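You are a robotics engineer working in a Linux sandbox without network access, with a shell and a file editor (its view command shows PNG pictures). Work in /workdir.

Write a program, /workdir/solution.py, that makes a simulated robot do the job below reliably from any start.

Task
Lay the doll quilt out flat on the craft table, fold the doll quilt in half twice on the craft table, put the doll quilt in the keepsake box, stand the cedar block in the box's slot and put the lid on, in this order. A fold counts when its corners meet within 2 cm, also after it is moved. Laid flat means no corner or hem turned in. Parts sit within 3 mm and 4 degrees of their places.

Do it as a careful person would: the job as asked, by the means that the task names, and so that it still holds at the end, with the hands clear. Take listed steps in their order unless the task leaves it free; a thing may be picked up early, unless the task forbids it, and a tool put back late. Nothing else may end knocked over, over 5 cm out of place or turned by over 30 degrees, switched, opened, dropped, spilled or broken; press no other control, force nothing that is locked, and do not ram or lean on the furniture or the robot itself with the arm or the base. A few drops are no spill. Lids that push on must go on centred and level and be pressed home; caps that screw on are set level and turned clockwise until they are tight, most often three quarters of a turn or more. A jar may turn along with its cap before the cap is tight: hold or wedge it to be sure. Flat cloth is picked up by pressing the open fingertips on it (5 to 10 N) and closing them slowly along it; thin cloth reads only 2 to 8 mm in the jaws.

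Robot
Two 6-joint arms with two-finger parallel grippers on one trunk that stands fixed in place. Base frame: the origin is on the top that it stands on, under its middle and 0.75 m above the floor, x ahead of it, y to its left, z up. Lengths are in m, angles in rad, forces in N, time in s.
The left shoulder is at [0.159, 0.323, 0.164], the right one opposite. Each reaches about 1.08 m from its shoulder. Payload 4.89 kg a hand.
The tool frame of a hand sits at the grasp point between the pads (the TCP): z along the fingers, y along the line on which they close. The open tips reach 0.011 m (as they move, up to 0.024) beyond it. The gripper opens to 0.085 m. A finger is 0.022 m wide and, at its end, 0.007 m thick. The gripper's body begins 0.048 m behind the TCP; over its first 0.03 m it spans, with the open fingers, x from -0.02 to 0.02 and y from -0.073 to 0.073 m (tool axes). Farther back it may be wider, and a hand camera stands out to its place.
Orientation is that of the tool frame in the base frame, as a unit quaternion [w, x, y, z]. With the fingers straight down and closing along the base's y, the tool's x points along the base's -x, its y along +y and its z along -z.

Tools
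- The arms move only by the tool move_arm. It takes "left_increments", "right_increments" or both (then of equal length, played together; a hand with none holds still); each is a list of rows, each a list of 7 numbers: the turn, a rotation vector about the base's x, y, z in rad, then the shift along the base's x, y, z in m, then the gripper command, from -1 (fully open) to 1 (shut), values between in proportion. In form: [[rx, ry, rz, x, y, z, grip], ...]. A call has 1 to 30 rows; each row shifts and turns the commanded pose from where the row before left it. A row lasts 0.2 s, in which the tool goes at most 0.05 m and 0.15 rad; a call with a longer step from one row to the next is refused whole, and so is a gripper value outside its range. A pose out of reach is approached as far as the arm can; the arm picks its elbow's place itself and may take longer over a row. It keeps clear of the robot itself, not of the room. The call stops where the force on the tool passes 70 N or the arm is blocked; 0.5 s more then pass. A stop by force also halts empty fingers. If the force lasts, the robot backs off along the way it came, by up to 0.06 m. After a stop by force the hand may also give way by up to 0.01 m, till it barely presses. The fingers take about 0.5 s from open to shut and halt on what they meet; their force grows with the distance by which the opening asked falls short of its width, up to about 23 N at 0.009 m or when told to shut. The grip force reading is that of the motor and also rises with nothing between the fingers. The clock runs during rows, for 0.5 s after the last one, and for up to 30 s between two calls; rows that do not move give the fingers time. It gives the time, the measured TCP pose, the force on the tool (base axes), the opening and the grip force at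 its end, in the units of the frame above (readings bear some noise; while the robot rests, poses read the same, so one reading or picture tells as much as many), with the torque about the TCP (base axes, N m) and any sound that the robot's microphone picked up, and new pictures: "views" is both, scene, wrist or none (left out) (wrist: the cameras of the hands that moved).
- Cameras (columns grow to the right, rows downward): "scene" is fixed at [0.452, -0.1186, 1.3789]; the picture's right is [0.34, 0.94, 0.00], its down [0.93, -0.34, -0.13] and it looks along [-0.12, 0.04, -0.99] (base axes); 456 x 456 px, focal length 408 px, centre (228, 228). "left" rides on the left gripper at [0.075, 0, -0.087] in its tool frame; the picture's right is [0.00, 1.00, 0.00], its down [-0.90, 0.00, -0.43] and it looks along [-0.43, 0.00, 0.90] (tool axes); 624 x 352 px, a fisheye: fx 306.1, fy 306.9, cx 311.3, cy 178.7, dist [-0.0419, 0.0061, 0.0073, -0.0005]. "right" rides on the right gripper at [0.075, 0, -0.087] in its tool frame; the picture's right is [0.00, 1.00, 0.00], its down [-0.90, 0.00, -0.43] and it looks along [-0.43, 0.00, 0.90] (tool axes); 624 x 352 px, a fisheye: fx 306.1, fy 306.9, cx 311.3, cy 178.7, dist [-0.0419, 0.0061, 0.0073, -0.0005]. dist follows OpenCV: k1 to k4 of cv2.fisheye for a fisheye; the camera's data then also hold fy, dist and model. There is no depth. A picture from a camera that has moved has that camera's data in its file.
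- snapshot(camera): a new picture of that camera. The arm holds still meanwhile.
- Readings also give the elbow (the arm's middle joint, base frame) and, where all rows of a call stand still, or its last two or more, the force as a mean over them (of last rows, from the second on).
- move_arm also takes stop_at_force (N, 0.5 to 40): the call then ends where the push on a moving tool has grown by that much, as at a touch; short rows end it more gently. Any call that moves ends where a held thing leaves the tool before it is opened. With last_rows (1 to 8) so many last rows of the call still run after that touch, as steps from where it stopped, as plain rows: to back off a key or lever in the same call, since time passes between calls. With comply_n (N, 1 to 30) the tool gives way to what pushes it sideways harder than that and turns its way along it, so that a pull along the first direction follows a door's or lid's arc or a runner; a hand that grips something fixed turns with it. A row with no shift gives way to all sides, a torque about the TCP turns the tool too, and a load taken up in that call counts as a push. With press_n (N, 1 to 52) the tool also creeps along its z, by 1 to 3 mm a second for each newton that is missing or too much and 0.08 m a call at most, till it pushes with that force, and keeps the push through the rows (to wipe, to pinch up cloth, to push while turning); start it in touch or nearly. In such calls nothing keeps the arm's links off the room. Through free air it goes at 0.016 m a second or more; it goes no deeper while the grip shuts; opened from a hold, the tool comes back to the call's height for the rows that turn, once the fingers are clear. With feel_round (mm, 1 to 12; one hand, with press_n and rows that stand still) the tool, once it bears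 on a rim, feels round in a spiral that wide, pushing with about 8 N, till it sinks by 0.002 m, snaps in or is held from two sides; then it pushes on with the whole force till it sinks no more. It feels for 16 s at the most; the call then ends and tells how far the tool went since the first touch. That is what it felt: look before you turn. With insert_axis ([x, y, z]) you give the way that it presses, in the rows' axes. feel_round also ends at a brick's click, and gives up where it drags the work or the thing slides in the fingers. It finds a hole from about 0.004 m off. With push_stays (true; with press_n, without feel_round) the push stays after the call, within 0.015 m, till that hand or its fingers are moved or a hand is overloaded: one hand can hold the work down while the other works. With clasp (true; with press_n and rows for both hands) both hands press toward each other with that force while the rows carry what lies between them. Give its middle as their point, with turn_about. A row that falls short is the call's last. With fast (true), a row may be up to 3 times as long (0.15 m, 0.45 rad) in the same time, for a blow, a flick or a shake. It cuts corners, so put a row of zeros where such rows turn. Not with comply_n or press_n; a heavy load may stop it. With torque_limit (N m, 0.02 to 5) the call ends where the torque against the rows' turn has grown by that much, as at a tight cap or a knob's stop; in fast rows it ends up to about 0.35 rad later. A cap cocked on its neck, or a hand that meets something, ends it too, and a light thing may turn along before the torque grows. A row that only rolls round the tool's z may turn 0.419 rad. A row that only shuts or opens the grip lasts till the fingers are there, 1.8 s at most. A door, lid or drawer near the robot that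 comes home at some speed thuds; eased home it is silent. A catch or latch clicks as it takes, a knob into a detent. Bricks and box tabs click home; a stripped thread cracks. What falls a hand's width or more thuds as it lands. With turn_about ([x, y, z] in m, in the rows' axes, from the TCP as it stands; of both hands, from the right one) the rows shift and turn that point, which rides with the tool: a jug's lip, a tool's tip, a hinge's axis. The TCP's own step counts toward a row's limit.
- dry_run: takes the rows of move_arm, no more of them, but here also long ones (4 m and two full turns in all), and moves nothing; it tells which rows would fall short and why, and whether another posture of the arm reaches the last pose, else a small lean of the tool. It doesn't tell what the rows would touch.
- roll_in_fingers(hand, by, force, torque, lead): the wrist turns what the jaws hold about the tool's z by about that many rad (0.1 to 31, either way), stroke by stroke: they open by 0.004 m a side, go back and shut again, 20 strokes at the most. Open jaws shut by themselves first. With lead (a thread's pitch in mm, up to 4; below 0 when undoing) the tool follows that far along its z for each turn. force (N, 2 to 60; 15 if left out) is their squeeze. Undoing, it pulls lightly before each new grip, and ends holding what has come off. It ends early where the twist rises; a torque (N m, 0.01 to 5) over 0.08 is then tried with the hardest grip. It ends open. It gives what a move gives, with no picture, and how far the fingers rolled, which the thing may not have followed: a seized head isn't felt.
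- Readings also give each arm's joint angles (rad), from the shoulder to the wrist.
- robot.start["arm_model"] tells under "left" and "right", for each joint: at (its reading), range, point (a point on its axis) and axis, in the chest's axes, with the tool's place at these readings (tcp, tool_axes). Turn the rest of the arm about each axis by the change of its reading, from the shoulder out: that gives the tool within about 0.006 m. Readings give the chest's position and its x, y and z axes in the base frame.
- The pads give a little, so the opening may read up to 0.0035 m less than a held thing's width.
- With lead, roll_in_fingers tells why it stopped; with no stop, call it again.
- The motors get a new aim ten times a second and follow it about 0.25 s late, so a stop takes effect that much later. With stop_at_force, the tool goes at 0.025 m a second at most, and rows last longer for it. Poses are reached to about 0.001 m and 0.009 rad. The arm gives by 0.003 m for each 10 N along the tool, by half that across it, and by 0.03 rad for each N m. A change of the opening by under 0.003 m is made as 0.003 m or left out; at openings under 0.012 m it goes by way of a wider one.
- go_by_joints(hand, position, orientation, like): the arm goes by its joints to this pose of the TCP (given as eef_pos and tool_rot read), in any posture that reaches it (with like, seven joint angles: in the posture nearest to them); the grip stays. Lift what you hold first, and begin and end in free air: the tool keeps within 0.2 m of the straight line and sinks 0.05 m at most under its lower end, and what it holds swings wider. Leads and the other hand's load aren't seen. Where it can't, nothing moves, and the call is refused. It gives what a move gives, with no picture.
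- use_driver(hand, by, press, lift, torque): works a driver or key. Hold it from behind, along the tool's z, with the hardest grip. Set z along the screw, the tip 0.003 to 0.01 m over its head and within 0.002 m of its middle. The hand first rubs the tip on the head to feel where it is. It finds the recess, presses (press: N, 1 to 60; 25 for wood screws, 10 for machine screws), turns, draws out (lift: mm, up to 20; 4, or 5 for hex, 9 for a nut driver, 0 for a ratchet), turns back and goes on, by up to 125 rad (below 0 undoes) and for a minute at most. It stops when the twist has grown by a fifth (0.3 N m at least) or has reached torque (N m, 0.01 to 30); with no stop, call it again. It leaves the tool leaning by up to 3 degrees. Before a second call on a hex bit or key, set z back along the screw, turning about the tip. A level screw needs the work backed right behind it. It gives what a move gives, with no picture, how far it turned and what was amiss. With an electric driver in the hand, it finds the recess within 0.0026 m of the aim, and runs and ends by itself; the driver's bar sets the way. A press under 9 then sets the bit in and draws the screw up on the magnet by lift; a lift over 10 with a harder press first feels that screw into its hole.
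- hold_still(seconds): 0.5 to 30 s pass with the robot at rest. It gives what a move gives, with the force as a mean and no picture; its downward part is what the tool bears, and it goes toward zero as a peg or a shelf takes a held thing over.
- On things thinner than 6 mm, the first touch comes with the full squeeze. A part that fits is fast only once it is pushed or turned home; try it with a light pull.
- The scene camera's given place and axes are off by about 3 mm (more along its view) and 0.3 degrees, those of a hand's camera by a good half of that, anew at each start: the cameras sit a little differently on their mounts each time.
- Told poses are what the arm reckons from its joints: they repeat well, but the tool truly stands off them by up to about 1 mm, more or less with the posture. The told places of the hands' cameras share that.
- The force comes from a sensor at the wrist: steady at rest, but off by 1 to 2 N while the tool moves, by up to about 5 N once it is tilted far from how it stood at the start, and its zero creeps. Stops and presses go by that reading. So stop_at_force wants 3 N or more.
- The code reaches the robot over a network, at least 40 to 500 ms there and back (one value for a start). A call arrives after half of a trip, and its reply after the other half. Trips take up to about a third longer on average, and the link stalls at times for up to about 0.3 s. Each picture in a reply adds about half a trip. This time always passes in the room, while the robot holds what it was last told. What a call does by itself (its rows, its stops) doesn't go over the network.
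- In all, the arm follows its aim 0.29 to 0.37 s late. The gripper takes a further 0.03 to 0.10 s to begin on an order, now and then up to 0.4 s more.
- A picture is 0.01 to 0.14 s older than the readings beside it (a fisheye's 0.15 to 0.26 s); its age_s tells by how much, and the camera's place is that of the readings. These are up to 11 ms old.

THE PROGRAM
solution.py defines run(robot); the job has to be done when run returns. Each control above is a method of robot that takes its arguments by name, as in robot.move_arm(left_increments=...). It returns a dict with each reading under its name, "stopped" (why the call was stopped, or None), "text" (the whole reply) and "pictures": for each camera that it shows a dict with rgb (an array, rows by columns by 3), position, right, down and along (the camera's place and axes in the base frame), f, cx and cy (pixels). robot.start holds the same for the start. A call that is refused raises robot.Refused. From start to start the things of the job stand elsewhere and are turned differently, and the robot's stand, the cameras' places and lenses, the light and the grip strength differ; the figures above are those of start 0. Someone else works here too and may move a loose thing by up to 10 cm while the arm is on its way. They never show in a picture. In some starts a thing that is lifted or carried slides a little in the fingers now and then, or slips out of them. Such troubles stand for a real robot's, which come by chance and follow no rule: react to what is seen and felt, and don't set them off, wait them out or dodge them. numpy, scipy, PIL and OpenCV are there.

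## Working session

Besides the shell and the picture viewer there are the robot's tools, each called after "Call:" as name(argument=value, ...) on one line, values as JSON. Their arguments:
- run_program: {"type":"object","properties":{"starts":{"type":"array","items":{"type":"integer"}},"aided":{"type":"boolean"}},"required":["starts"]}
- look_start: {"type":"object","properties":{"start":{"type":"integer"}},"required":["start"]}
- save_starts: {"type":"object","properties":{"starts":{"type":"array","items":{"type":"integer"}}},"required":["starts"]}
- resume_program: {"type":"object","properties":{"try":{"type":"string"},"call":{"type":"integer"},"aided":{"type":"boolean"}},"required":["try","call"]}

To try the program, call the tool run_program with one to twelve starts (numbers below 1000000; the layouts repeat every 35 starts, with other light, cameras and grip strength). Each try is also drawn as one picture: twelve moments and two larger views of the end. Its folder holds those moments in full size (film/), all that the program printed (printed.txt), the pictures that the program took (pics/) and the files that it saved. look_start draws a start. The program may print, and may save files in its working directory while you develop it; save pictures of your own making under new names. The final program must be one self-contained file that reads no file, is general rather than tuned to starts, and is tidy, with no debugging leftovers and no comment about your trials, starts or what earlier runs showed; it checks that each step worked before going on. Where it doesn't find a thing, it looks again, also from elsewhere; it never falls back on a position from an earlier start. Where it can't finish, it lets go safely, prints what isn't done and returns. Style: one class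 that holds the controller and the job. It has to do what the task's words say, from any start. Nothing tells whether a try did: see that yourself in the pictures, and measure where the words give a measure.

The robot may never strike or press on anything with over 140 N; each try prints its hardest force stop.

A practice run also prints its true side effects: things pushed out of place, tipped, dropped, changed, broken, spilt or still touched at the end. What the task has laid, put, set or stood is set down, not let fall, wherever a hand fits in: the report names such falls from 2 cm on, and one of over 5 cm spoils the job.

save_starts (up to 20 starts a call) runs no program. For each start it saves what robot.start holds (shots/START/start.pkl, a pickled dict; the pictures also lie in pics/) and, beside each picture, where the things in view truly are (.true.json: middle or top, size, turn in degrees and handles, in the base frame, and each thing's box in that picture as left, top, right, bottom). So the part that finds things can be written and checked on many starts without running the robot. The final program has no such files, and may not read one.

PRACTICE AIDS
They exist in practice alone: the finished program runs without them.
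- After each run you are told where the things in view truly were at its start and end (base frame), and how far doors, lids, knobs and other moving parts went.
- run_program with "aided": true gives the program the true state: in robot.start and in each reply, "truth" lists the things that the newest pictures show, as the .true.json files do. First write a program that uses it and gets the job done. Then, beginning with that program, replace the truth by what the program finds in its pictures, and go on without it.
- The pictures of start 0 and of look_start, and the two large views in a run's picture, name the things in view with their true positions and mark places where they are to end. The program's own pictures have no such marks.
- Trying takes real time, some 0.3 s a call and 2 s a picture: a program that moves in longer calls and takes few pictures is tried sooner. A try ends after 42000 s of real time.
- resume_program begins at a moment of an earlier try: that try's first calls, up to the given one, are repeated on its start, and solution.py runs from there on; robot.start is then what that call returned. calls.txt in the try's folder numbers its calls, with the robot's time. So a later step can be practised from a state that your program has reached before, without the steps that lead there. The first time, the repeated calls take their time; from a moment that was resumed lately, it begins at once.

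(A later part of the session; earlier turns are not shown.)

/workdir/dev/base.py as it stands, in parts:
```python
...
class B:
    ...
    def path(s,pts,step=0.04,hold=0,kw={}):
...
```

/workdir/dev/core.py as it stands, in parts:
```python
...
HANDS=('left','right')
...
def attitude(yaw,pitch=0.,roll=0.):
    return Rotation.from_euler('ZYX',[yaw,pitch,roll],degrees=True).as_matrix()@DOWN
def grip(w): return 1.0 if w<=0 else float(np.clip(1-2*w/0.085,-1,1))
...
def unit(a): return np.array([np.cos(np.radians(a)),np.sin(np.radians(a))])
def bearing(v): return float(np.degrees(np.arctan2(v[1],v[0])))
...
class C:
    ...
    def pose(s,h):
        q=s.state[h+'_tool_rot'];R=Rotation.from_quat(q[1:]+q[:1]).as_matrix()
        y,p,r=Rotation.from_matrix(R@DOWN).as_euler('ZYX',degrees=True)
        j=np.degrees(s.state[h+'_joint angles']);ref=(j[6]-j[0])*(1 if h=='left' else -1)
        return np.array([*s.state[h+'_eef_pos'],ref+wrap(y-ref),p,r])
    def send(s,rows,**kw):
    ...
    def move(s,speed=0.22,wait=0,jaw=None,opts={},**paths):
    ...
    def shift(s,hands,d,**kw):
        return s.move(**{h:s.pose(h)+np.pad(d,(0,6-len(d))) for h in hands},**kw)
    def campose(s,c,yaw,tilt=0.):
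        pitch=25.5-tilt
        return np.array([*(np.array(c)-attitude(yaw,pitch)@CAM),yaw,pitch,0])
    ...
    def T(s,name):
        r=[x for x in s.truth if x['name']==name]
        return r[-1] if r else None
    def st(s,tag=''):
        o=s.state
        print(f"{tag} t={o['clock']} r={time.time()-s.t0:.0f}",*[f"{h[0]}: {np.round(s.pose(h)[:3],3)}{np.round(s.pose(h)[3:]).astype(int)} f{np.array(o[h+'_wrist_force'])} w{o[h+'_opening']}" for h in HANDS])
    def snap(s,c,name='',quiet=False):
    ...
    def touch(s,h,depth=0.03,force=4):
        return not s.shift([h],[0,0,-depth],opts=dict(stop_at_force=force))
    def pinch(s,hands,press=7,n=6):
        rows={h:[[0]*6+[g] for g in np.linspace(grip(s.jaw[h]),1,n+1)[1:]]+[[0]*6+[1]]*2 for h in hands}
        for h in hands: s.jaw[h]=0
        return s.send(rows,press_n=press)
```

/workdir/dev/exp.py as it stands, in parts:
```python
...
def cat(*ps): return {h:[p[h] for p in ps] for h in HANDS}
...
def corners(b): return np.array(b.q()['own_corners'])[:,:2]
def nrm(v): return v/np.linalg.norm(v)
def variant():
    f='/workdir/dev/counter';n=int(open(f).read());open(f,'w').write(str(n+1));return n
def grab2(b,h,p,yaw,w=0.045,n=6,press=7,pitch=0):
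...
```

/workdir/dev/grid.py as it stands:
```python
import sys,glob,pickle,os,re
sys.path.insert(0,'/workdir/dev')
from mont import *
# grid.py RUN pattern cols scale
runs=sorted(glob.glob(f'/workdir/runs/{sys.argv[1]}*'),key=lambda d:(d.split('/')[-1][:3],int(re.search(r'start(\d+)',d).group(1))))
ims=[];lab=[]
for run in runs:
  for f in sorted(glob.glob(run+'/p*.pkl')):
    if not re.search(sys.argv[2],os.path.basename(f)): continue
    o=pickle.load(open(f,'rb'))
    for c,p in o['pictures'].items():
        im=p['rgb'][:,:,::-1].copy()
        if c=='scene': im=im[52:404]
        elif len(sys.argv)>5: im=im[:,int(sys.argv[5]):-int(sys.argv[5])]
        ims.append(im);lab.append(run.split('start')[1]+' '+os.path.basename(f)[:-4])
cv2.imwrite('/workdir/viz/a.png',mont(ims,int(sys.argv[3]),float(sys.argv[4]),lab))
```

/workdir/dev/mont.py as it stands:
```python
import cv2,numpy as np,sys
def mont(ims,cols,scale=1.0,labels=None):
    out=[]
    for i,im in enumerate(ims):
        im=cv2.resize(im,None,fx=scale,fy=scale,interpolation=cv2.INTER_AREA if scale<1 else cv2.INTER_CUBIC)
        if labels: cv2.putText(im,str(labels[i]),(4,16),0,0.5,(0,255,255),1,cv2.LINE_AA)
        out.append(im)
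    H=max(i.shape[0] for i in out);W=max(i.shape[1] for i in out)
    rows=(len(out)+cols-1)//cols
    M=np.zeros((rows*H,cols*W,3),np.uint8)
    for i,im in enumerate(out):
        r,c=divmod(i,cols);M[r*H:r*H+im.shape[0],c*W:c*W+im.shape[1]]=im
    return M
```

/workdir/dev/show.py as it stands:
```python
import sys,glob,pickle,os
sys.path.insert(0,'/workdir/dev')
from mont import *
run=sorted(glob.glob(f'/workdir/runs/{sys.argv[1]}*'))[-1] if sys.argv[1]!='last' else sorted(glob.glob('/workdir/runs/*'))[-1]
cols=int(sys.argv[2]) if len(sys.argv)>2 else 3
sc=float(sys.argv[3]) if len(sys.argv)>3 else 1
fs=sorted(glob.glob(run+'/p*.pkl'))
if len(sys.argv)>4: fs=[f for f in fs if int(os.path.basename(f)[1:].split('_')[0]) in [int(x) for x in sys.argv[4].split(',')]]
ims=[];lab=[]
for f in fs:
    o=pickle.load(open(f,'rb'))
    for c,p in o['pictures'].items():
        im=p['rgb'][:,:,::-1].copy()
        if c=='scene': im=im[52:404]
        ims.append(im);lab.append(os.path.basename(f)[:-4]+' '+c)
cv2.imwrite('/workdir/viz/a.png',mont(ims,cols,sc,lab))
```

Call:
resume_program(try="019_start31", call=87, aided=true)

```text
start 31: the program ran to its end; ended at 227 s after 30 calls; force stops 0; side effects: none; picture: runs/027_start31/film.png
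truly, at the start (base frame, m): doll quilt middle [0.408, 0.044, 0.021], its own corners [[0.422, 0.023, 0.001], [0.496, 0.139, 0.018], [0.42, 0.165, 0.001], [0.329, -0.071, 0.002]], 26% lying open; craft table top [0.29, 0.1, 0.0], turned 90.0 degrees; keepsake box top [0.452, -0.285, 0.006], turned -174.0 degrees; keepsake box middle [0.454, -0.303, 0.032], turned -174.0 degrees; cedar block middle [0.608, 0.41, 0.03], turned 37.0 degrees; keepsake box lid middle [0.354, 0.48, 0.022], turned -83.0 degrees; cedar block board middle [0.624, 0.384, 0.004], turned 94.0 degrees
truly, at the end (base frame, m): doll quilt middle [0.44, 0.033, 0.01], its own corners [[0.517, 0.157, 0.001], [0.491, 0.15, 0.001], [0.546, 0.065, 0.01], [0.583, -0.014, 0.007]], 32% lying open; craft table top [0.29, 0.1, 0.0], turned 90.0 degrees; keepsake box top [0.452, -0.285, 0.006], turned -174.0 degrees; keepsake box middle [0.454, -0.303, 0.032], turned -174.0 degrees; cedar block middle [0.608, 0.41, 0.03], turned 37.0 degrees; keepsake box lid middle [0.354, 0.48, 0.022], turned -83.0 degrees; cedar block board middle [0.624, 0.384, 0.004], turned 94.0 degrees
 t=164.3 r=17 l: [0.245 0.141 0.27 ][0 0 0] f[ 0.7 -0.1  0. ] w0.0024 r: [0.594 0.141 0.271][180   0   0] f[-0.7  0.  -1. ] w0.0024
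1 fold1 left [[0.61, 0.159, 0.003], [0.242, 0.157, 0.004], [0.24, 0.155, 0.003], [0.617, 0.152, 0.001]] 0.5 0.016 {}
 t=179.9 r=62 l: [0.501 0.06  0.309][ 0 25  0] f[ 0.7 -0.8 -0.6] w0.0853 r: [ 0.4  -0.35  0.3 ][90  0  0] f[-0.2  0.5 -1.2] w0.0853
left touch 0.0249 -> 0.0265 [-1.9, 0.7, 13.8] 0.0065 195.6
2 pinch left [[0.584, 0.187, 0.002], [0.266, 0.173, 0.004], [0.264, 0.173, 0.003], [0.594, 0.18, 0.001]] 0.47 0.026 {}
right touch 0.0236 -> 0.0259 [-2.0, -0.3, 14.3] 0.0073 210.2
3 pinch right [[0.59, 0.173, 0.002], [0.266, 0.159, 0.004], [0.263, 0.16, 0.002], [0.598, 0.166, 0.001]] 0.44 0.029 {}
 t=212.2 r=213 l: [0.427 0.136 0.057][-90   0   0] f[-0.7  0.5  0. ] w0.0024 r: [ 0.426 -0.006  0.05 ][90  0  0] f[-0.5 -0.4 -0.3] w0.0024
 t=213.8 r=221 l: [0.427 0.148 0.056][-90   0   0] f[ 0.  -0.8  0. ] w0.0024 r: [ 0.426 -0.005  0.05 ][90  0  0] f[-0.1  1.1 -0.3] w0.0024
 t=216.2 r=233 l: [0.427 0.148 0.247][-90   0   0] f[-0.1 -0.1 -0.3] w0.0024 r: [ 0.426 -0.005  0.24 ][90  0  0] f[-0.6  1.1 -0.6] w0.0024
4 hang left [[0.445, 0.169, 0.054], [0.416, 0.169, 0.056], [0.417, 0.091, 0.001], [0.466, -0.024, 0.001]] 0.11 0.238 {}
5 hang right [[0.425, 0.165, 0.054], [0.424, 0.168, 0.055], [0.417, 0.091, 0.001], [0.466, -0.025, 0.001]] 0.1 0.238 {}
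 t=222.6 r=269 l: [0.35  0.136 0.033][-90   0   0] f[ 0.5 -0.9  0.3] w0.0024 r: [ 0.35  -0.017  0.034][90  0  0] f[0.  0.9 1.8] w0.0024
6 down left [[0.517, 0.156, 0.001], [0.492, 0.149, 0.001], [0.545, 0.066, 0.007], [0.581, -0.013, 0.006]] 0.31 0.029 {}
7 open left [[0.517, 0.157, 0.001], [0.491, 0.15, 0.001], [0.547, 0.065, 0.01], [0.583, -0.014, 0.007]] 0.32 0.033 {}
8 up left [[0.517, 0.157, 0.001], [0.491, 0.15, 0.001], [0.546, 0.065, 0.01], [0.583, -0.014, 0.007]] 0.32 0.033 {}
9 up right [[0.517, 0.157, 0.001], [0.491, 0.15, 0.001], [0.546, 0.065, 0.01], [0.583, -0.014, 0.007]] 0.32 0.033 {}
```

```bash
cd /workdir && python dev/show.py last 3 0.7; cat runs/027*/printed.txt | cut -c1-170; sed -n '88,200p' runs/027*/calls.txt | grep snap | tr '\n' ';'
```

```text
 t=164.3 r=17 l: [0.245 0.141 0.27 ][0 0 0] f[ 0.7 -0.1  0. ] w0.0024 r: [0.594 0.141 0.271][180   0   0] f[-0.7  0.  -1. ] w0.0024
1 fold1 left [[0.61, 0.159, 0.003], [0.242, 0.157, 0.004], [0.24, 0.155, 0.003], [0.617, 0.152, 0.001]] 0.5 0.016 {}
 t=179.9 r=62 l: [0.501 0.06  0.309][ 0 25  0] f[ 0.7 -0.8 -0.6] w0.0853 r: [ 0.4  -0.35  0.3 ][90  0  0] f[-0.2  0.5 -1.2] w0.0853
left touch 0.0249 -> 0.0265 [-1.9, 0.7, 13.8] 0.0065 195.6
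2 pinch left [[0.584, 0.187, 0.002], [0.266, 0.173, 0.004], [0.264, 0.173, 0.003], [0.594, 0.18, 0.001]] 0.47 0.026 {}
right touch 0.0236 -> 0.0259 [-2.0, -0.3, 14.3] 0.0073 210.2
3 pinch right [[0.59, 0.173, 0.002], [0.266, 0.159, 0.004], [0.263, 0.16, 0.002], [0.598, 0.166, 0.001]] 0.44 0.029 {}
 t=212.2 r=213 l: [0.427 0.136 0.057][-90   0   0] f[-0.7  0.5  0. ] w0.0024 r: [ 0.426 -0.006  0.05 ][90  0  0] f[-0.5 -0.4 -0.3] w0.0024
 t=213.8 r=221 l: [0.427 0.148 0.056][-90   0   0] f[ 0.  -0.8  0. ] w0.0024 r: [ 0.426 -0.005  0.05 ][90  0  0] f[-0.1  1.1 -0.3] w0.0024
 t=216.2 r=233 l: [0.427 0.148 0.247][-90   0   0] f[-0.1 -0.1 -0.3] w0.0024 r: [ 0.426 -0.005  0.24 ][90  0  0] f[-0.6  1.1 -0.6] w0.0024
4 hang left [[0.445, 0.169, 0.054], [0.416, 0.169, 0.056], [0.417, 0.091, 0.001], [0.466, -0.024, 0.001]] 0.11 0.238 {}
5 hang right [[0.425, 0.165, 0.054], [0.424, 0.168, 0.055], [0.417, 0.091, 0.001], [0.466, -0.025, 0.001]] 0.1 0.238 {}
 t=222.6 r=269 l: [0.35  0.136 0.033][-90   0   0] f[ 0.5 -0.9  0.3] w0.0024 r: [ 0.35  -0.017  0.034][90  0  0] f[0.  0.9 1.8] w0.0024
6 down left [[0.517, 0.156, 0.001], [0.492, 0.149, 0.001], [0.545, 0.066, 0.007], [0.581, -0.013, 0.006]] 0.31 0.029 {}
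7 open left [[0.517, 0.157, 0.001], [0.491, 0.15, 0.001], [0.547, 0.065, 0.01], [0.583, -0.014, 0.007]] 0.32 0.033 {}
8 up left [[0.517, 0.157, 0.001], [0.491, 0.15, 0.001], [0.546, 0.065, 0.01], [0.583, -0.014, 0.007]] 0.32 0.033 {}
9 up right [[0.517, 0.157, 0.001], [0.491, 0.15, 0.001], [0.546, 0.065, 0.01], [0.583, -0.014, 0.007]] 0.32 0.033 {}
95 180.1 s snapshot;100 195.8 s snapshot;105 210.4 s snapshot;109 216.4 s snapshot;110 216.7 s snapshot;112 222.8 s snapshot;114 224.7 s snapshot;116 226.7 s snapshot;117 226.9 s snapshot;
```

View /workdir/viz/a.png

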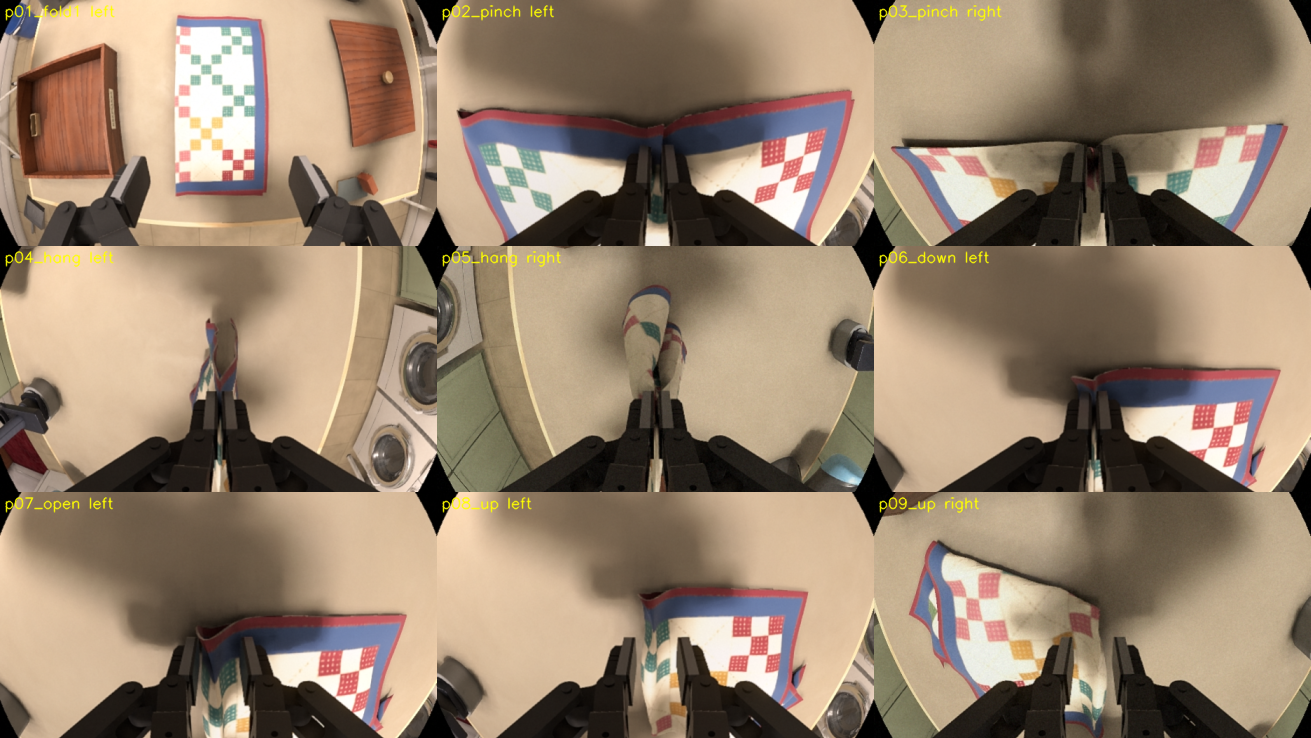

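```bash
cd /workdir
cat >> dev/exp.py <<'EOF'
def P(c,a,w,z,t=0):
    return dict(left=[*(np.array(c)+unit(a)*w),z,a-180,-t,0],right=[*(np.array(c)-unit(a)*w),z,a,-t,0])
def lay(b,end,a,sgn,w,t=0,z0=0.):
    u=unit(a+90*sgn);e=np.array(end)
    return b.move(**cat(*[P(e-u*d,a,w,z+z0,t) for d,z in [(.25,.25),(.23,.215),(.15,.16),(.03,.04),(0,.031)]]),speed=0.12)
def load(b,h,zero):
    R=attitude(*b.pose(h)[3:])
    f=np.array(b.state[h+'_wrist_force'])-zero[0];t=np.array(b.state[h+'_torque'])-zero[1]
    return f[2],(R.T@t)[0]
def edge(b,h,p,yaw,out,w=0.04,tilt=3,press=7,n=5):
    # p on the edge, out = outward unit vector
    s=np.sign(unit(yaw+90)@out)
    c=p-out*(w/2-0.004)
    b.move(**{h:[*c,0.04,yaw,0,-s*tilt]},jaw=w,speed=0.15,wait=2)
    zero=np.array(b.state[h+'_wrist_force']),np.array(b.state[h+'_torque'])
    b.touch(h,0.04);z0=b.pose(h)[2]
    b.send({h:[[0]*6+[grip(w)]]*3},press_n=press)
    f,t=load(b,h,zero)
    print(h,'touch',round(z0,4),'load',round(f,1),'lever toward out (mm)',round(-s*t/f*1000,1))
    b.snap(h,'touch',True)
    b.pinch([h],n=n,press=press)
    print('  ->',round(b.pose(h)[2],4),b.state[h+'_wrist_force'],b.state[h+'_opening'],b.state['clock'])
    b.snap(h,'pinch')
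    p=b.pose(h);p[2]+=0.004;p[5]=0
    b.move(**{h:p},wait=2);print('  ->',b.state[h+'_opening'])
EOF
cat > solution.py <<'EOF'
import sys;sys.path.insert(0,'/workdir/dev')
from exp import *
def run(robot):
    b=C(robot);b.snap('left','s',True)
    c=corners(b);m=(c[1]+c[2])/2;out=np.array([-1.,0])
    pl=m+[0,-0.02];pr=m+[0,-0.163]
    b.move(left=[*pl,0.1,-90],right=[*pr,0.1,90],jaw=0.04)
    edge(b,'left',pl,-90,out);edge(b,'right',pr,90,out)
    b.shift(HANDS,[0.02,0,0.03]);b.st()
    b.move(left=b.pose('left')+[0,0.02,0,0,0,0],opts=dict(stop_at_force=3));b.st()
    w=np.linalg.norm((b.pose('left')-b.pose('right'))[:2])/2;y=0.07
    Q=lambda x,z:P([x,y],90,w,z)
    b.move(**cat(Q(0.42,0.25),Q(0.42,0.44),Q(0.30,0.44)),speed=0.15);b.st();b.snap('left','hang');b.snap('right','hang',True)
    b.move(**cat(Q(0.32,0.40),Q(0.40,0.345),Q(0.55,0.2)),speed=0.12);b.snap('left','half')
    b.move(**Q(0.5,0.17),speed=0.12);b.snap('left','back')
    x=corners(b)[[0,3],0].mean()+0.016
    b.move(**cat(Q(x+0.03,0.06),Q(x,0.035)),speed=0.12);b.snap('left','down');b.snap('right','down',True)
    b.shift(HANDS,[0,0,0],jaw=0.025,wait=2)
    b.shift(HANDS,[-0.03,0,0.015],speed=0.08)
    b.shift(HANDS,[0,0,0.1])
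    b.move(right=[0.4,-0.35,0.3,90],jaw=0.085)
    b.move(left=b.campose([0.47,0.06,0.32],0),jaw=0.085)
    b.snap('left','fold2');b.st()
EOF
```

```text
(no output)
```

Call:
resume_program(try="027_start31", call=94, aided=true)

```text
start 31: the program ran to its end; ended at 235 s after 34 calls; force stops 0; side effects: none; picture: runs/028_start31/film.png
truly, at the start (base frame, m): doll quilt middle [0.408, 0.044, 0.021], its own corners [[0.422, 0.023, 0.001], [0.496, 0.139, 0.018], [0.42, 0.165, 0.001], [0.329, -0.071, 0.002]], 26% lying open; craft table top [0.29, 0.1, 0.0], turned 90.0 degrees; keepsake box top [0.452, -0.285, 0.006], turned -174.0 degrees; keepsake box middle [0.454, -0.303, 0.032], turned -174.0 degrees; cedar block middle [0.608, 0.41, 0.03], turned 37.0 degrees; keepsake box lid middle [0.354, 0.48, 0.022], turned -83.0 degrees; cedar block board middle [0.624, 0.384, 0.004], turned 94.0 degrees
truly, at the end (base frame, m): doll quilt middle [0.458, 0.058, 0.008], its own corners [[0.394, 0.134, 0.001], [0.357, 0.159, 0.002], [0.364, 0.153, 0.004], [0.359, 0.1, 0.001]], 27% lying open; craft table top [0.29, 0.1, 0.0], turned 90.0 degrees; keepsake box top [0.452, -0.285, 0.006], turned -174.0 degrees; keepsake box middle [0.454, -0.303, 0.032], turned -174.0 degrees; cedar block middle [0.608, 0.41, 0.03], turned 37.0 degrees; keepsake box lid middle [0.354, 0.48, 0.022], turned -83.0 degrees; cedar block board middle [0.624, 0.384, 0.004], turned 94.0 degrees
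left touch 0.024 load 4.6 lever toward out (mm) -17.4
  -> 0.0262 [0.7, -0.1, 6.1] 0.0067 196.4
3 pinch left [[0.595, 0.168, 0.003], [0.256, 0.154, 0.009], [0.258, 0.148, 0.013], [0.602, 0.161, 0.001]] 0.5 0.024 {}
  -> 0.0035
right touch 0.0263 load 7.4 lever toward out (mm) 21.6
  -> 0.0269 [-1.6, -0.8, 7.0] 0.0032 205.8
5 pinch right [[0.584, 0.154, 0.003], [0.256, 0.154, 0.011], [0.257, 0.148, 0.014], [0.59, 0.147, 0.001]] 0.46 0.026 {}
  -> 0.0027
 t=208.6 r=108 l: [0.276 0.137 0.058][-90   0   0] f[ 0.  -0.1  0.1] w0.0035 r: [ 0.277 -0.007  0.058][90  0  0] f[-0.4  0.2 -1.7] w0.0027
 t=210.0 r=116 l: [0.277 0.144 0.058][-90   0   0] f[-1.1  0.1  0. ] w0.0035 r: [ 0.277 -0.006  0.058][90  0  0] f[-0.6  0.9 -1. ] w0.0027
 t=214.7 r=137 l: [0.299 0.144 0.439][-90   0   0] f[ 0.1 -0.2  0.1] w0.0035 r: [ 0.3   -0.006  0.44 ][90  0  0] f[-0.3  0.3 -0.6] w0.0027
6 hang left [[0.309, 0.129, 0.079], [0.298, 0.162, 0.421], [0.299, 0.155, 0.425], [0.315, 0.111, 0.065]] 0.07 0.437 {}
8 half left [[0.393, 0.133, 0.001], [0.55, 0.163, 0.183], [0.551, 0.156, 0.187], [0.359, 0.097, 0.001]] 0.26 0.199 {}
9 back left [[0.394, 0.133, 0.001], [0.498, 0.162, 0.153], [0.499, 0.155, 0.156], [0.359, 0.097, 0.001]] 0.27 0.168 {}
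10 down left [[0.393, 0.132, 0.001], [0.391, 0.163, 0.018], [0.392, 0.156, 0.022], [0.358, 0.098, 0.001]] 0.26 0.034 {}
12 fold2 left [[0.394, 0.134, 0.001], [0.357, 0.159, 0.002], [0.364, 0.153, 0.004], [0.359, 0.1, 0.001]] 0.27 0.033 {}
 t=234.9 r=206 l: [0.5   0.06  0.209][ 0 25  0] f[ 0.2 -0.2 -1.4] w0.0853 r: [ 0.401 -0.35   0.3  ][90  0  0] f[-0.4 -0.8 -1.3] w0.0853
```

```bash
cd /workdir && python dev/show.py last 3 0.7 2,3,4,5,6,7,8,9,10,11,12; sed -n '95,200p' runs/028*/calls.txt | grep snap | tr '\n' ';'
```

```text
95 180.1 s snapshot;100 188.9 s snapshot;102 196.6 s snapshot;107 203.3 s snapshot;109 206.0 s snapshot;114 214.9 s snapshot;115 215.2 s snapshot;117 219.5 s snapshot;119 221.2 s snapshot;121 223.9 s snapshot;122 224.2 s snapshot;128 235.1 s snapshot;
```

View /workdir/viz/a.png

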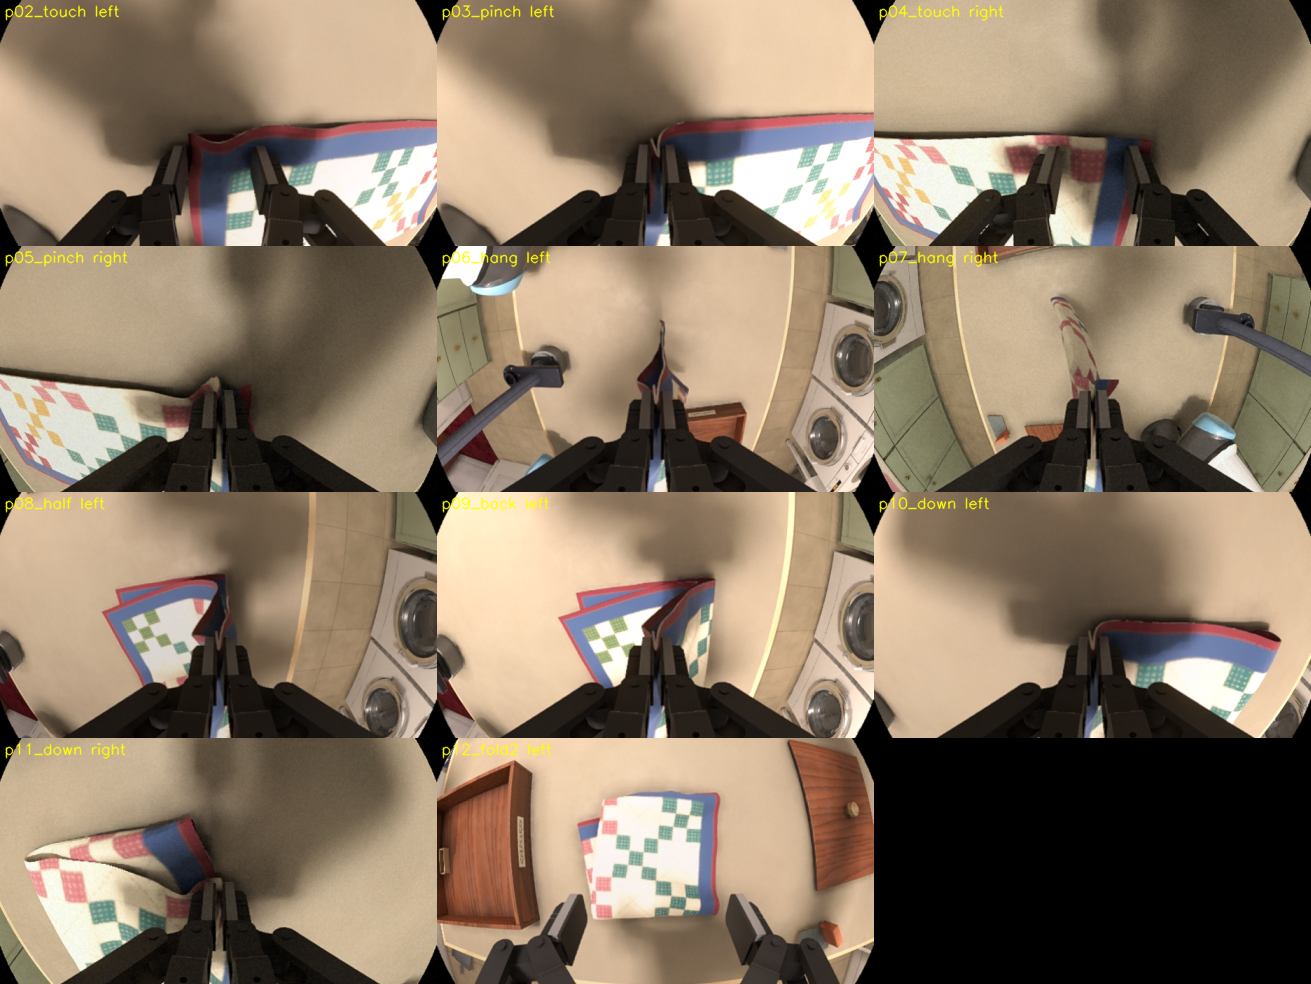

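```bash
cd /workdir
cat >> dev/exp.py <<'EOF'
def edge2(b,h,p,yaw,out,w=0.042,tilt=4,press=7,n=5,gap=0.005,follow=1.0):
    s=np.sign(unit(yaw+90)@out)
    c=p-out*(w/2-gap)
    b.move(**{h:[*c,0.04,yaw,0,-s*tilt]},jaw=w,speed=0.15,wait=2)
    zero=np.array(b.state[h+'_wrist_force']),np.array(b.state[h+'_torque'])
    b.touch(h,0.04);z0=b.pose(h)[2]
    f,t=load(b,h,zero)
    print(h,'touch',round(z0,4),'load',round(f,1),'lever',round(-s*t/f*1000,1),end=' ')
    b.snap(h,'touch',True)
    d=-out*w/2/n*follow
    rows=[[0]*6+[grip(w)]]*2+[[0,0,0,*d,0,g] for g in np.linspace(grip(w),1,n+1)[1:]]+[[0]*6+[1]]*2
    b.jaw[h]=0;b.send({h:rows},press_n=press)
    print('->',round(b.pose(h)[2],4),b.state[h+'_wrist_force'],b.state[h+'_opening'],b.state['clock'],end=' ')
    p=b.pose(h);p[2]+=0.004;p[5]=0
    b.move(**{h:p},wait=2);print('->',b.state[h+'_opening'])
    b.snap(h,'pinch')
EOF
cat > solution.py <<'EOF'
import sys;sys.path.insert(0,'/workdir/dev')
from exp import *
def run(robot):
    b=C(robot);b.snap('left','s',True)
    c=corners(b);m=(c[1]+c[2])/2;out=np.array([-1.,0])
    pl=m+[0,-0.02];pr=m+[0,-0.163]
    b.move(left=[*pl,0.1,-90],right=[*pr,0.1,90],jaw=0.042)
    edge2(b,'left',pl,-90,out);edge2(b,'right',pr,90,out)
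    w=np.linalg.norm((b.pose('left')-b.pose('right'))[:2])/2+0.002;y=(pl+pr)[1]/2
    Q=lambda x,z:P([x,y],90,w,z)
    x0=b.pose('left')[0];x1=corners(b)[[0,3],0].mean()-0.032
    b.move(**cat(*[Q((x0+x1)/2-(x1-x0)/2*np.cos(t),0.035+0.125*np.sin(t)) for t in np.linspace(0,np.pi,9)[1:5]]),speed=0.12);b.snap('left','top')
    b.move(**cat(*[Q((x0+x1)/2-(x1-x0)/2*np.cos(t),0.035+0.125*np.sin(t)) for t in np.linspace(0,np.pi,9)[5:]]),speed=0.12);b.snap('left','down');b.snap('right','down',True)
    b.shift(HANDS,[0,0,0],jaw=0.025,wait=2);b.snap('left','open')
    b.shift(HANDS,[0.045,0,0.003],speed=0.08);b.snap('left','swept')
    b.shift(HANDS,[0,0,0.1])
    b.move(right=[0.4,-0.35,0.3,90],jaw=0.085)
    b.move(left=b.campose([0.5,0.06,0.32],0),jaw=0.085)
    b.snap('left','fold2');b.st()
EOF
```

```text
(no output)
```

Call:
resume_program(try="027_start31", call=94, aided=true)

```text
start 31: the program ran to its end; ended at 222 s after 27 calls; force stops 0; side effects: none; picture: runs/029_start31/film.png
truly, at the start (base frame, m): doll quilt middle [0.408, 0.044, 0.021], its own corners [[0.422, 0.023, 0.001], [0.496, 0.139, 0.018], [0.42, 0.165, 0.001], [0.329, -0.071, 0.002]], 26% lying open; craft table top [0.29, 0.1, 0.0], turned 90.0 degrees; keepsake box top [0.452, -0.285, 0.006], turned -174.0 degrees; keepsake box middle [0.454, -0.303, 0.032], turned -174.0 degrees; cedar block middle [0.608, 0.41, 0.03], turned 37.0 degrees; keepsake box lid middle [0.354, 0.48, 0.022], turned -83.0 degrees; cedar block board middle [0.624, 0.384, 0.004], turned 94.0 degrees
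truly, at the end (base frame, m): doll quilt middle [0.513, 0.083, 0.008], its own corners [[0.598, 0.171, 0.001], [0.624, 0.153, 0.016], [0.599, 0.145, 0.016], [0.611, 0.155, 0.001]], 25% lying open; craft table top [0.29, 0.1, 0.0], turned 90.0 degrees; keepsake box top [0.452, -0.285, 0.006], turned -174.0 degrees; keepsake box middle [0.454, -0.303, 0.032], turned -174.0 degrees; cedar block middle [0.608, 0.41, 0.03], turned 37.0 degrees; keepsake box lid middle [0.354, 0.48, 0.022], turned -83.0 degrees; cedar block board middle [0.624, 0.384, 0.004], turned 94.0 degrees
left touch 0.0239 load 0.9 lever -111.0 -> 0.0261 [-1.2, 0.2, 6.5] 0.0032 191.1 -> 0.0032
3 pinch left [[0.6, 0.17, 0.001], [0.277, 0.149, 0.014], [0.277, 0.15, 0.013], [0.612, 0.156, 0.001]] 0.48 0.029 {}
right touch 0.0259 load 2.4 lever 54.1 -> 0.0261 [-2.7, 0.1, 6.6] 0.0 200.2 -> 0.0
5 pinch right [[0.6, 0.17, 0.001], [0.277, 0.149, 0.014], [0.278, 0.149, 0.013], [0.611, 0.156, 0.001]] 0.46 0.029 {}
6 top left [[0.6, 0.17, 0.001], [0.425, 0.15, 0.145], [0.426, 0.151, 0.144], [0.611, 0.156, 0.001]] 0.32 0.161 {}
7 down left [[0.597, 0.174, 0.001], [0.572, 0.151, 0.021], [0.573, 0.152, 0.019], [0.609, 0.158, 0.001]] 0.24 0.061 {}
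9 open left [[0.597, 0.173, 0.001], [0.57, 0.156, 0.03], [0.582, 0.151, 0.027], [0.61, 0.157, 0.001]] 0.24 0.061 {}
10 swept left [[0.598, 0.17, 0.001], [0.626, 0.15, 0.015], [0.601, 0.145, 0.013], [0.611, 0.155, 0.001]] 0.25 0.059 {}
11 fold2 left [[0.598, 0.171, 0.001], [0.624, 0.153, 0.016], [0.599, 0.145, 0.016], [0.611, 0.155, 0.001]] 0.25 0.059 {}
 t=221.8 r=141 l: [0.53 0.06 0.21][ 0 26  0] f[ 0.9 -0.7 -1.3] w0.0848 r: [ 0.401 -0.35   0.3  ][90  0  0] f[ 0.1 -0.6 -0.6] w0.0853
```

```bash
cd /workdir && python dev/show.py last 3 0.7 2,3,4,5,6,7,8,9,10,11,12; sed -n '95,200p' runs/029*/calls.txt | grep snap | tr '\n' ';'
```

```text
95 180.1 s snapshot;99 188.3 s snapshot;102 192.7 s snapshot;105 197.4 s snapshot;108 201.8 s snapshot;110 205.3 s snapshot;112 208.8 s snapshot;113 209.1 s snapshot;115 212.0 s snapshot;117 213.7 s snapshot;121 222.0 s snapshot;
```

View /workdir/viz/a.png

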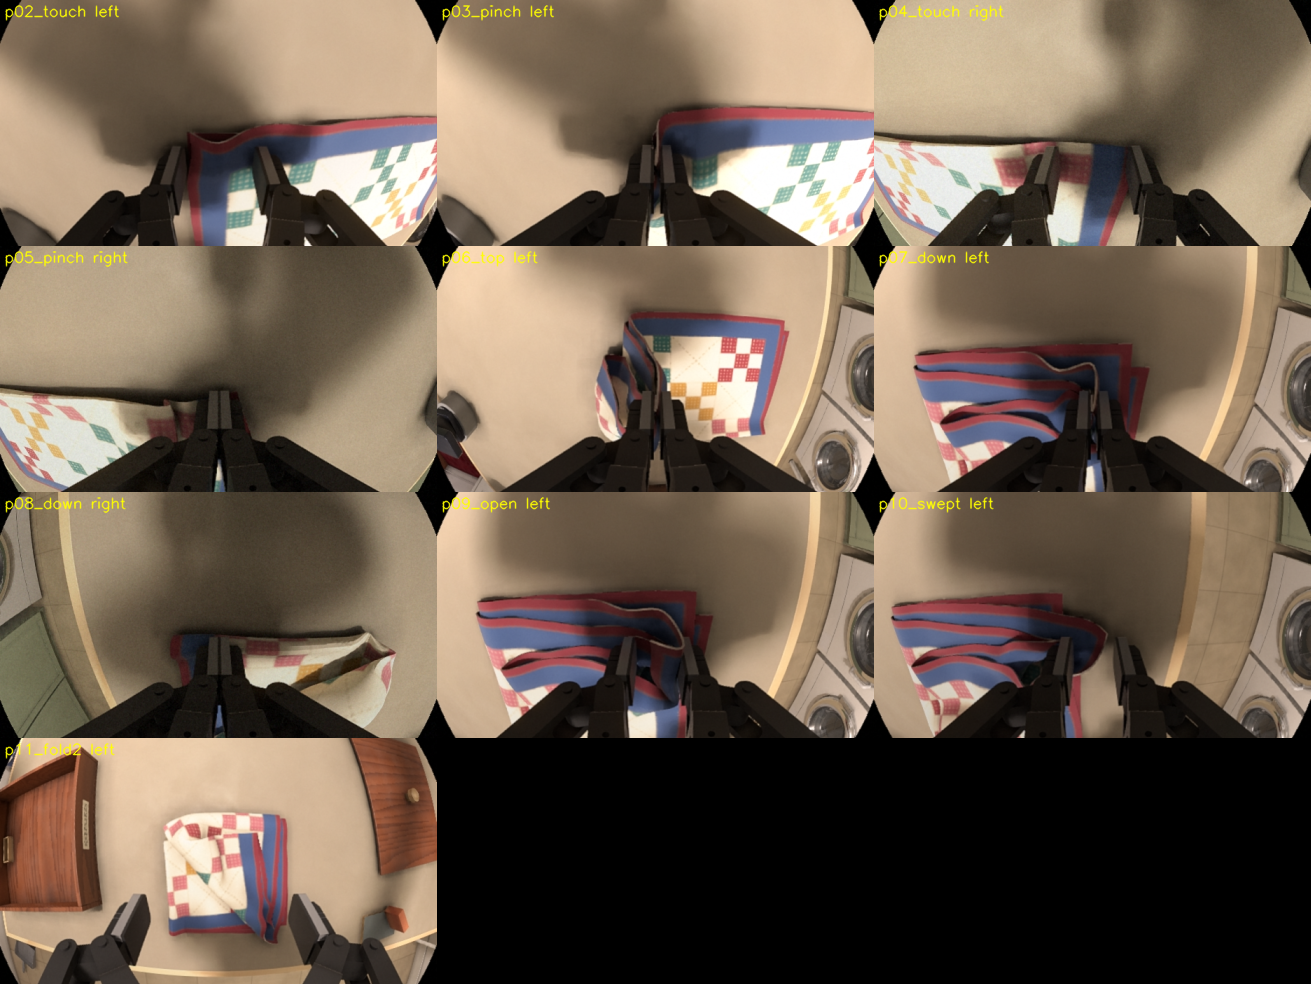

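```bash
cd /workdir
cat >> dev/exp.py <<'EOF'
def ext(w): return 0.024-0.057+np.sqrt(0.057**2-(w/2-0.006)**2)
def raw(b,h,rows): return b.send({h:rows})
def grab3(b,h,p,yaw,w=0.06,press=10,step=0.004,level=3,last=0.014):
    b.move(**{h:[*p,ext(w)+0.016,yaw]},jaw=w,speed=0.15,wait=2)
    zero=np.array(b.state[h+'_wrist_force']),np.array(b.state[h+'_torque'])
    b.touch(h,0.04);z0=b.pose(h)[2];g=grip(w)
    f,t=load(b,h,zero)
    raw(b,h,[[0,0,0,0,0,-0.0003*(press-f),g]]+[[0]*6+[g]]*2)
    log=[]
    for k in range(level+1):
        f,t=load(b,h,zero);log.append((round(float(f),1),round(float(t/f*1000))))
        if k==level or abs(t/f)<0.005: break
        ax=attitude(*b.pose(h)[3:])[:,0]
        raw(b,h,[[*(ax*t/f*0.5),0,0,-0.0003*(press-f),g]]+[[0]*6+[g]]*2)
    ws=list(np.arange(w,last-1e-6,-step))+[0.]
    e=[ext(x) for x in ws]+[ext(0)]
    rows=[[0,0,0,0,0,e[i+1]-e[i]+1e-5,grip(x)] for i,x in enumerate(ws)]+[[0]*6+[1]]*1
    b.jaw[h]=0;raw(b,h,rows)
    o=b.state[h+'_opening'];f,t=load(b,h,zero)
    raw(b,h,[[0,0,0,0,0,0.0003*f+0.002,1]]+[[0]*6+[1]]*1)
    print(h[0],round(z0,4),log,'->',round(f,1),o,b.state[h+'_opening'],end=' ')
EOF
echo 0 > dev/counter
cat > solution.py <<'EOF'
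import sys;sys.path.insert(0,'/workdir/dev')
from exp import *
def run(robot):
    b=C(robot);b.snap('left','s',True)
    V=[dict(w=0.06,press=10),dict(w=0.052,press=18),dict(w=0.07,press=14,step=0.008)][variant()];print(V)
    c=corners(b);m=c.mean(0);u=nrm(c[1]+c[2]-c[0]-c[3]);v=np.array([u[1],-u[0]]);a=bearing(v)
    pl=m-v*0.02;pr=m-v*0.162
    b.move(left=[*pl,0.1,a-180],right=[*pr,0.1,a],jaw=V['w'])
    for h,p,y in ('left',pl,a-180),('right',pr,a):
        grab3(b,h,p,y,**V);b.snap(h,'pinch',True);print(np.round((corners(b)-c)@u*1000))
    b.shift(HANDS,[0,0,0.03])
    b.move(left=b.pose('left')+[*(v*0.02),0,0,0,0],opts=dict(stop_at_force=3))
    b.shift(HANDS,[0,0,0.19],speed=0.12);b.st();b.snap('left','hang');b.snap('right','hang',True)
EOF
```

```text
(no output)
```

Call:
resume_program(try="027_start31", call=94, aided=true)

```text
start 31: the program ran to its end; ended at 221 s after 25 calls; force stops 0; side effects: doll quilt is still touched; picture: runs/030_start31/film.png
truly, at the start (base frame, m): doll quilt middle [0.408, 0.044, 0.021], its own corners [[0.422, 0.023, 0.001], [0.496, 0.139, 0.018], [0.42, 0.165, 0.001], [0.329, -0.071, 0.002]], 26% lying open; craft table top [0.29, 0.1, 0.0], turned 90.0 degrees; keepsake box top [0.452, -0.285, 0.006], turned -174.0 degrees; keepsake box middle [0.454, -0.303, 0.032], turned -174.0 degrees; cedar block middle [0.608, 0.41, 0.03], turned 37.0 degrees; keepsake box lid middle [0.354, 0.48, 0.022], turned -83.0 degrees; cedar block board middle [0.624, 0.384, 0.004], turned 94.0 degrees
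truly, at the end (base frame, m): doll quilt middle [0.426, 0.072, 0.148], its own corners [[0.424, 0.154, 0.065], [0.406, 0.163, 0.064], [0.407, 0.161, 0.057], [0.423, 0.147, 0.053]], 6% lying open; craft table top [0.29, 0.1, 0.0], turned 90.0 degrees; keepsake box top [0.452, -0.285, 0.006], turned -174.0 degrees; keepsake box middle [0.454, -0.303, 0.032], turned -174.0 degrees; cedar block middle [0.608, 0.41, 0.03], turned 37.0 degrees; keepsake box lid middle [0.354, 0.48, 0.022], turned -83.0 degrees; cedar block board middle [0.624, 0.384, 0.004], turned 94.0 degrees
{'w': 0.06, 'press': 10}
l 0.0215 [(5.5, 33), (8.1, -7), (9.0, 9), (8.9, 1)] -> 13.8 0.0108 0.0084 [ 24. -23. -22.  23.]
r 0.021 [(5.9, -7), (8.8, 10), (9.7, 7), (9.7, -10)] -> 12.1 0.014 0.014 [ 23. -22. -21.  23.]
 t=220.2 r=167 l: [0.429 0.14  0.25 ][-90   0  -1] f[-0.4 -2.  -0.9] w0.0057 r: [ 0.426 -0.005  0.246][90  0  0] f[-1.1  1.9 -0.3] w0.0135
4 hang left [[0.43, 0.155, 0.065], [0.412, 0.163, 0.064], [0.413, 0.161, 0.056], [0.431, 0.147, 0.053]] 0.06 0.246 {}
```

Call:
resume_program(try="027_start31", call=94, aided=true)

```text
start 31: the program ran to its end; ended at 221 s after 20 calls; force stops 0; side effects: doll quilt is still touched; picture: runs/031_start31/film.png
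truly, at the start (base frame, m): doll quilt middle [0.408, 0.044, 0.021], its own corners [[0.422, 0.023, 0.001], [0.496, 0.139, 0.018], [0.42, 0.165, 0.001], [0.329, -0.071, 0.002]], 26% lying open; craft table top [0.29, 0.1, 0.0], turned 90.0 degrees; keepsake box top [0.452, -0.285, 0.006], turned -174.0 degrees; keepsake box middle [0.454, -0.303, 0.032], turned -174.0 degrees; cedar block middle [0.608, 0.41, 0.03], turned 37.0 degrees; keepsake box lid middle [0.354, 0.48, 0.022], turned -83.0 degrees; cedar block board middle [0.624, 0.384, 0.004], turned 94.0 degrees
truly, at the end (base frame, m): doll quilt middle [0.427, 0.053, 0.125], its own corners [[0.432, 0.16, 0.055], [0.423, 0.162, 0.061], [0.391, 0.091, 0.003], [0.477, 0.036, 0.001]], 10% lying open; craft table top [0.29, 0.1, 0.0], turned 90.0 degrees; keepsake box top [0.452, -0.285, 0.006], turned -174.0 degrees; keepsake box middle [0.454, -0.303, 0.032], turned -174.0 degrees; cedar block middle [0.608, 0.41, 0.03], turned 37.0 degrees; keepsake box lid middle [0.354, 0.48, 0.022], turned -83.0 degrees; cedar block board middle [0.624, 0.384, 0.004], turned 94.0 degrees
{'w': 0.052, 'press': 18}
l 0.0231 [(12.8, 9), (15.2, 3)] -> 17.3 0.0081 0.0024 [ 22. -27. -27.  22.]
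r 0.0222 [(11.2, -4)] -> 12.1 0.0081 0.0032 [ 19. -24. -24.  19.]
 t=220.6 r=195 l: [0.427 0.144 0.247][-90   0   0] f[-0.4 -0.6 -0.6] w0.0024 r: [ 0.426 -0.005  0.245][90  0  0] f[-1.   0.5 -1.3] w0.0032
4 hang left [[0.439, 0.161, 0.055], [0.422, 0.162, 0.061], [0.389, 0.092, 0.004], [0.477, 0.036, 0.001]] 0.1 0.242 {}
```

Call:
resume_program(try="027_start31", call=94, aided=true)

```text
start 31: the program ran to its end; ended at 220 s after 22 calls; force stops 0; side effects: doll quilt is still touched; picture: runs/032_start31/film.png
truly, at the start (base frame, m): doll quilt middle [0.408, 0.044, 0.021], its own corners [[0.422, 0.023, 0.001], [0.496, 0.139, 0.018], [0.42, 0.165, 0.001], [0.329, -0.071, 0.002]], 26% lying open; craft table top [0.29, 0.1, 0.0], turned 90.0 degrees; keepsake box top [0.452, -0.285, 0.006], turned -174.0 degrees; keepsake box middle [0.454, -0.303, 0.032], turned -174.0 degrees; cedar block middle [0.608, 0.41, 0.03], turned 37.0 degrees; keepsake box lid middle [0.354, 0.48, 0.022], turned -83.0 degrees; cedar block board middle [0.624, 0.384, 0.004], turned 94.0 degrees
truly, at the end (base frame, m): doll quilt middle [0.428, 0.045, 0.146], its own corners [[0.427, 0.153, 0.075], [0.407, 0.131, 0.059], [0.402, 0.07, 0.017], [0.436, 0.055, 0.011]], 10% lying open; craft table top [0.29, 0.1, 0.0], turned 90.0 degrees; keepsake box top [0.452, -0.285, 0.006], turned -174.0 degrees; keepsake box middle [0.454, -0.303, 0.032], turned -174.0 degrees; cedar block middle [0.608, 0.41, 0.03], turned 37.0 degrees; keepsake box lid middle [0.354, 0.48, 0.022], turned -83.0 degrees; cedar block board middle [0.624, 0.384, 0.004], turned 94.0 degrees
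{'w': 0.07, 'press': 14, 'step': 0.008}
l 0.0188 [(7.7, 18), (12.1, -8), (13.8, 3)] -> 17.1 0.0149 0.0143 [ 31. -30. -29.  28.]
r 0.0183 [(8.9, -11), (10.6, 2)] -> 15.0 0.0065 0.0032 [ 29. -27. -25.  25.]
 t=219.3 r=169 l: [0.427 0.138 0.247][-90   0   0] f[-0.7 -1.  -0.4] w0.0143 r: [ 0.427 -0.005  0.247][90  0  0] f[-0.9  0.9 -0.8] w0.0032
4 hang left [[0.425, 0.152, 0.075], [0.402, 0.131, 0.06], [0.402, 0.071, 0.017], [0.441, 0.054, 0.012]] 0.09 0.254 {}
```

```bash
cd /workdir && python dev/grid.py '03[0-2]' 'p0[2-5]' 4 0.55
```

```text
(no output)
```

View /workdir/viz/a.png

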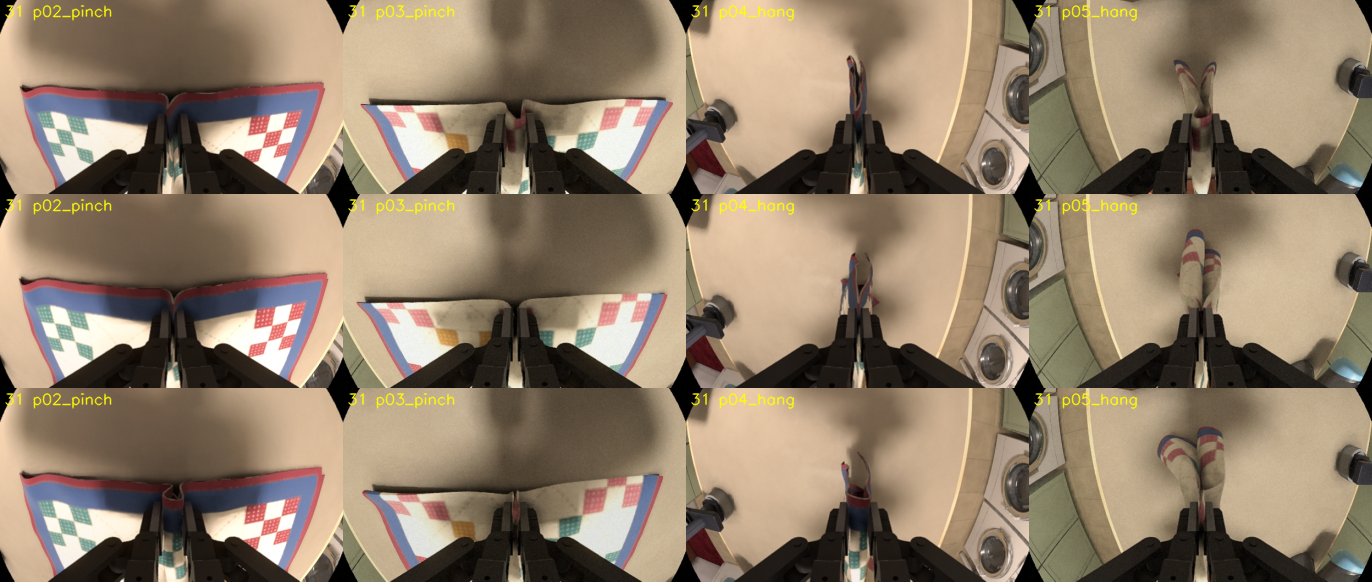

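```bash
cd /workdir
cat > dev/zoom.py <<'EOF'
import sys,glob,pickle
sys.path.insert(0,'/workdir/dev')
from mont import *
ims=[];lab=[]
for pat in sys.argv[2:]:
  for f in sorted(glob.glob('/workdir/runs/'+pat+'.pkl')):
    o=pickle.load(open(f,'rb'));p=next(iter(o['pictures'].values()))
    im=p['rgb'][150:260,262:362,::-1].astype(np.float32)/255
    ims.append((np.clip(im*1.3,0,1)**0.7*255).astype(np.uint8));lab.append(f.split('/')[-2][:3]+' '+f.split('/')[-1][:-4])
cv2.imwrite('/workdir/viz/a.png',mont(ims,int(sys.argv[1]),3.4,lab))
EOF
python dev/zoom.py 4 '03[0-2]*/p02*' '024*/p02*' '024*/p03*' '025*/p02*' '027*/p02*' '028*/p03*' '030*/p04*' '032*/p04*' '019*/p02*' '030*/p03*'
```

```text
(no output)
```

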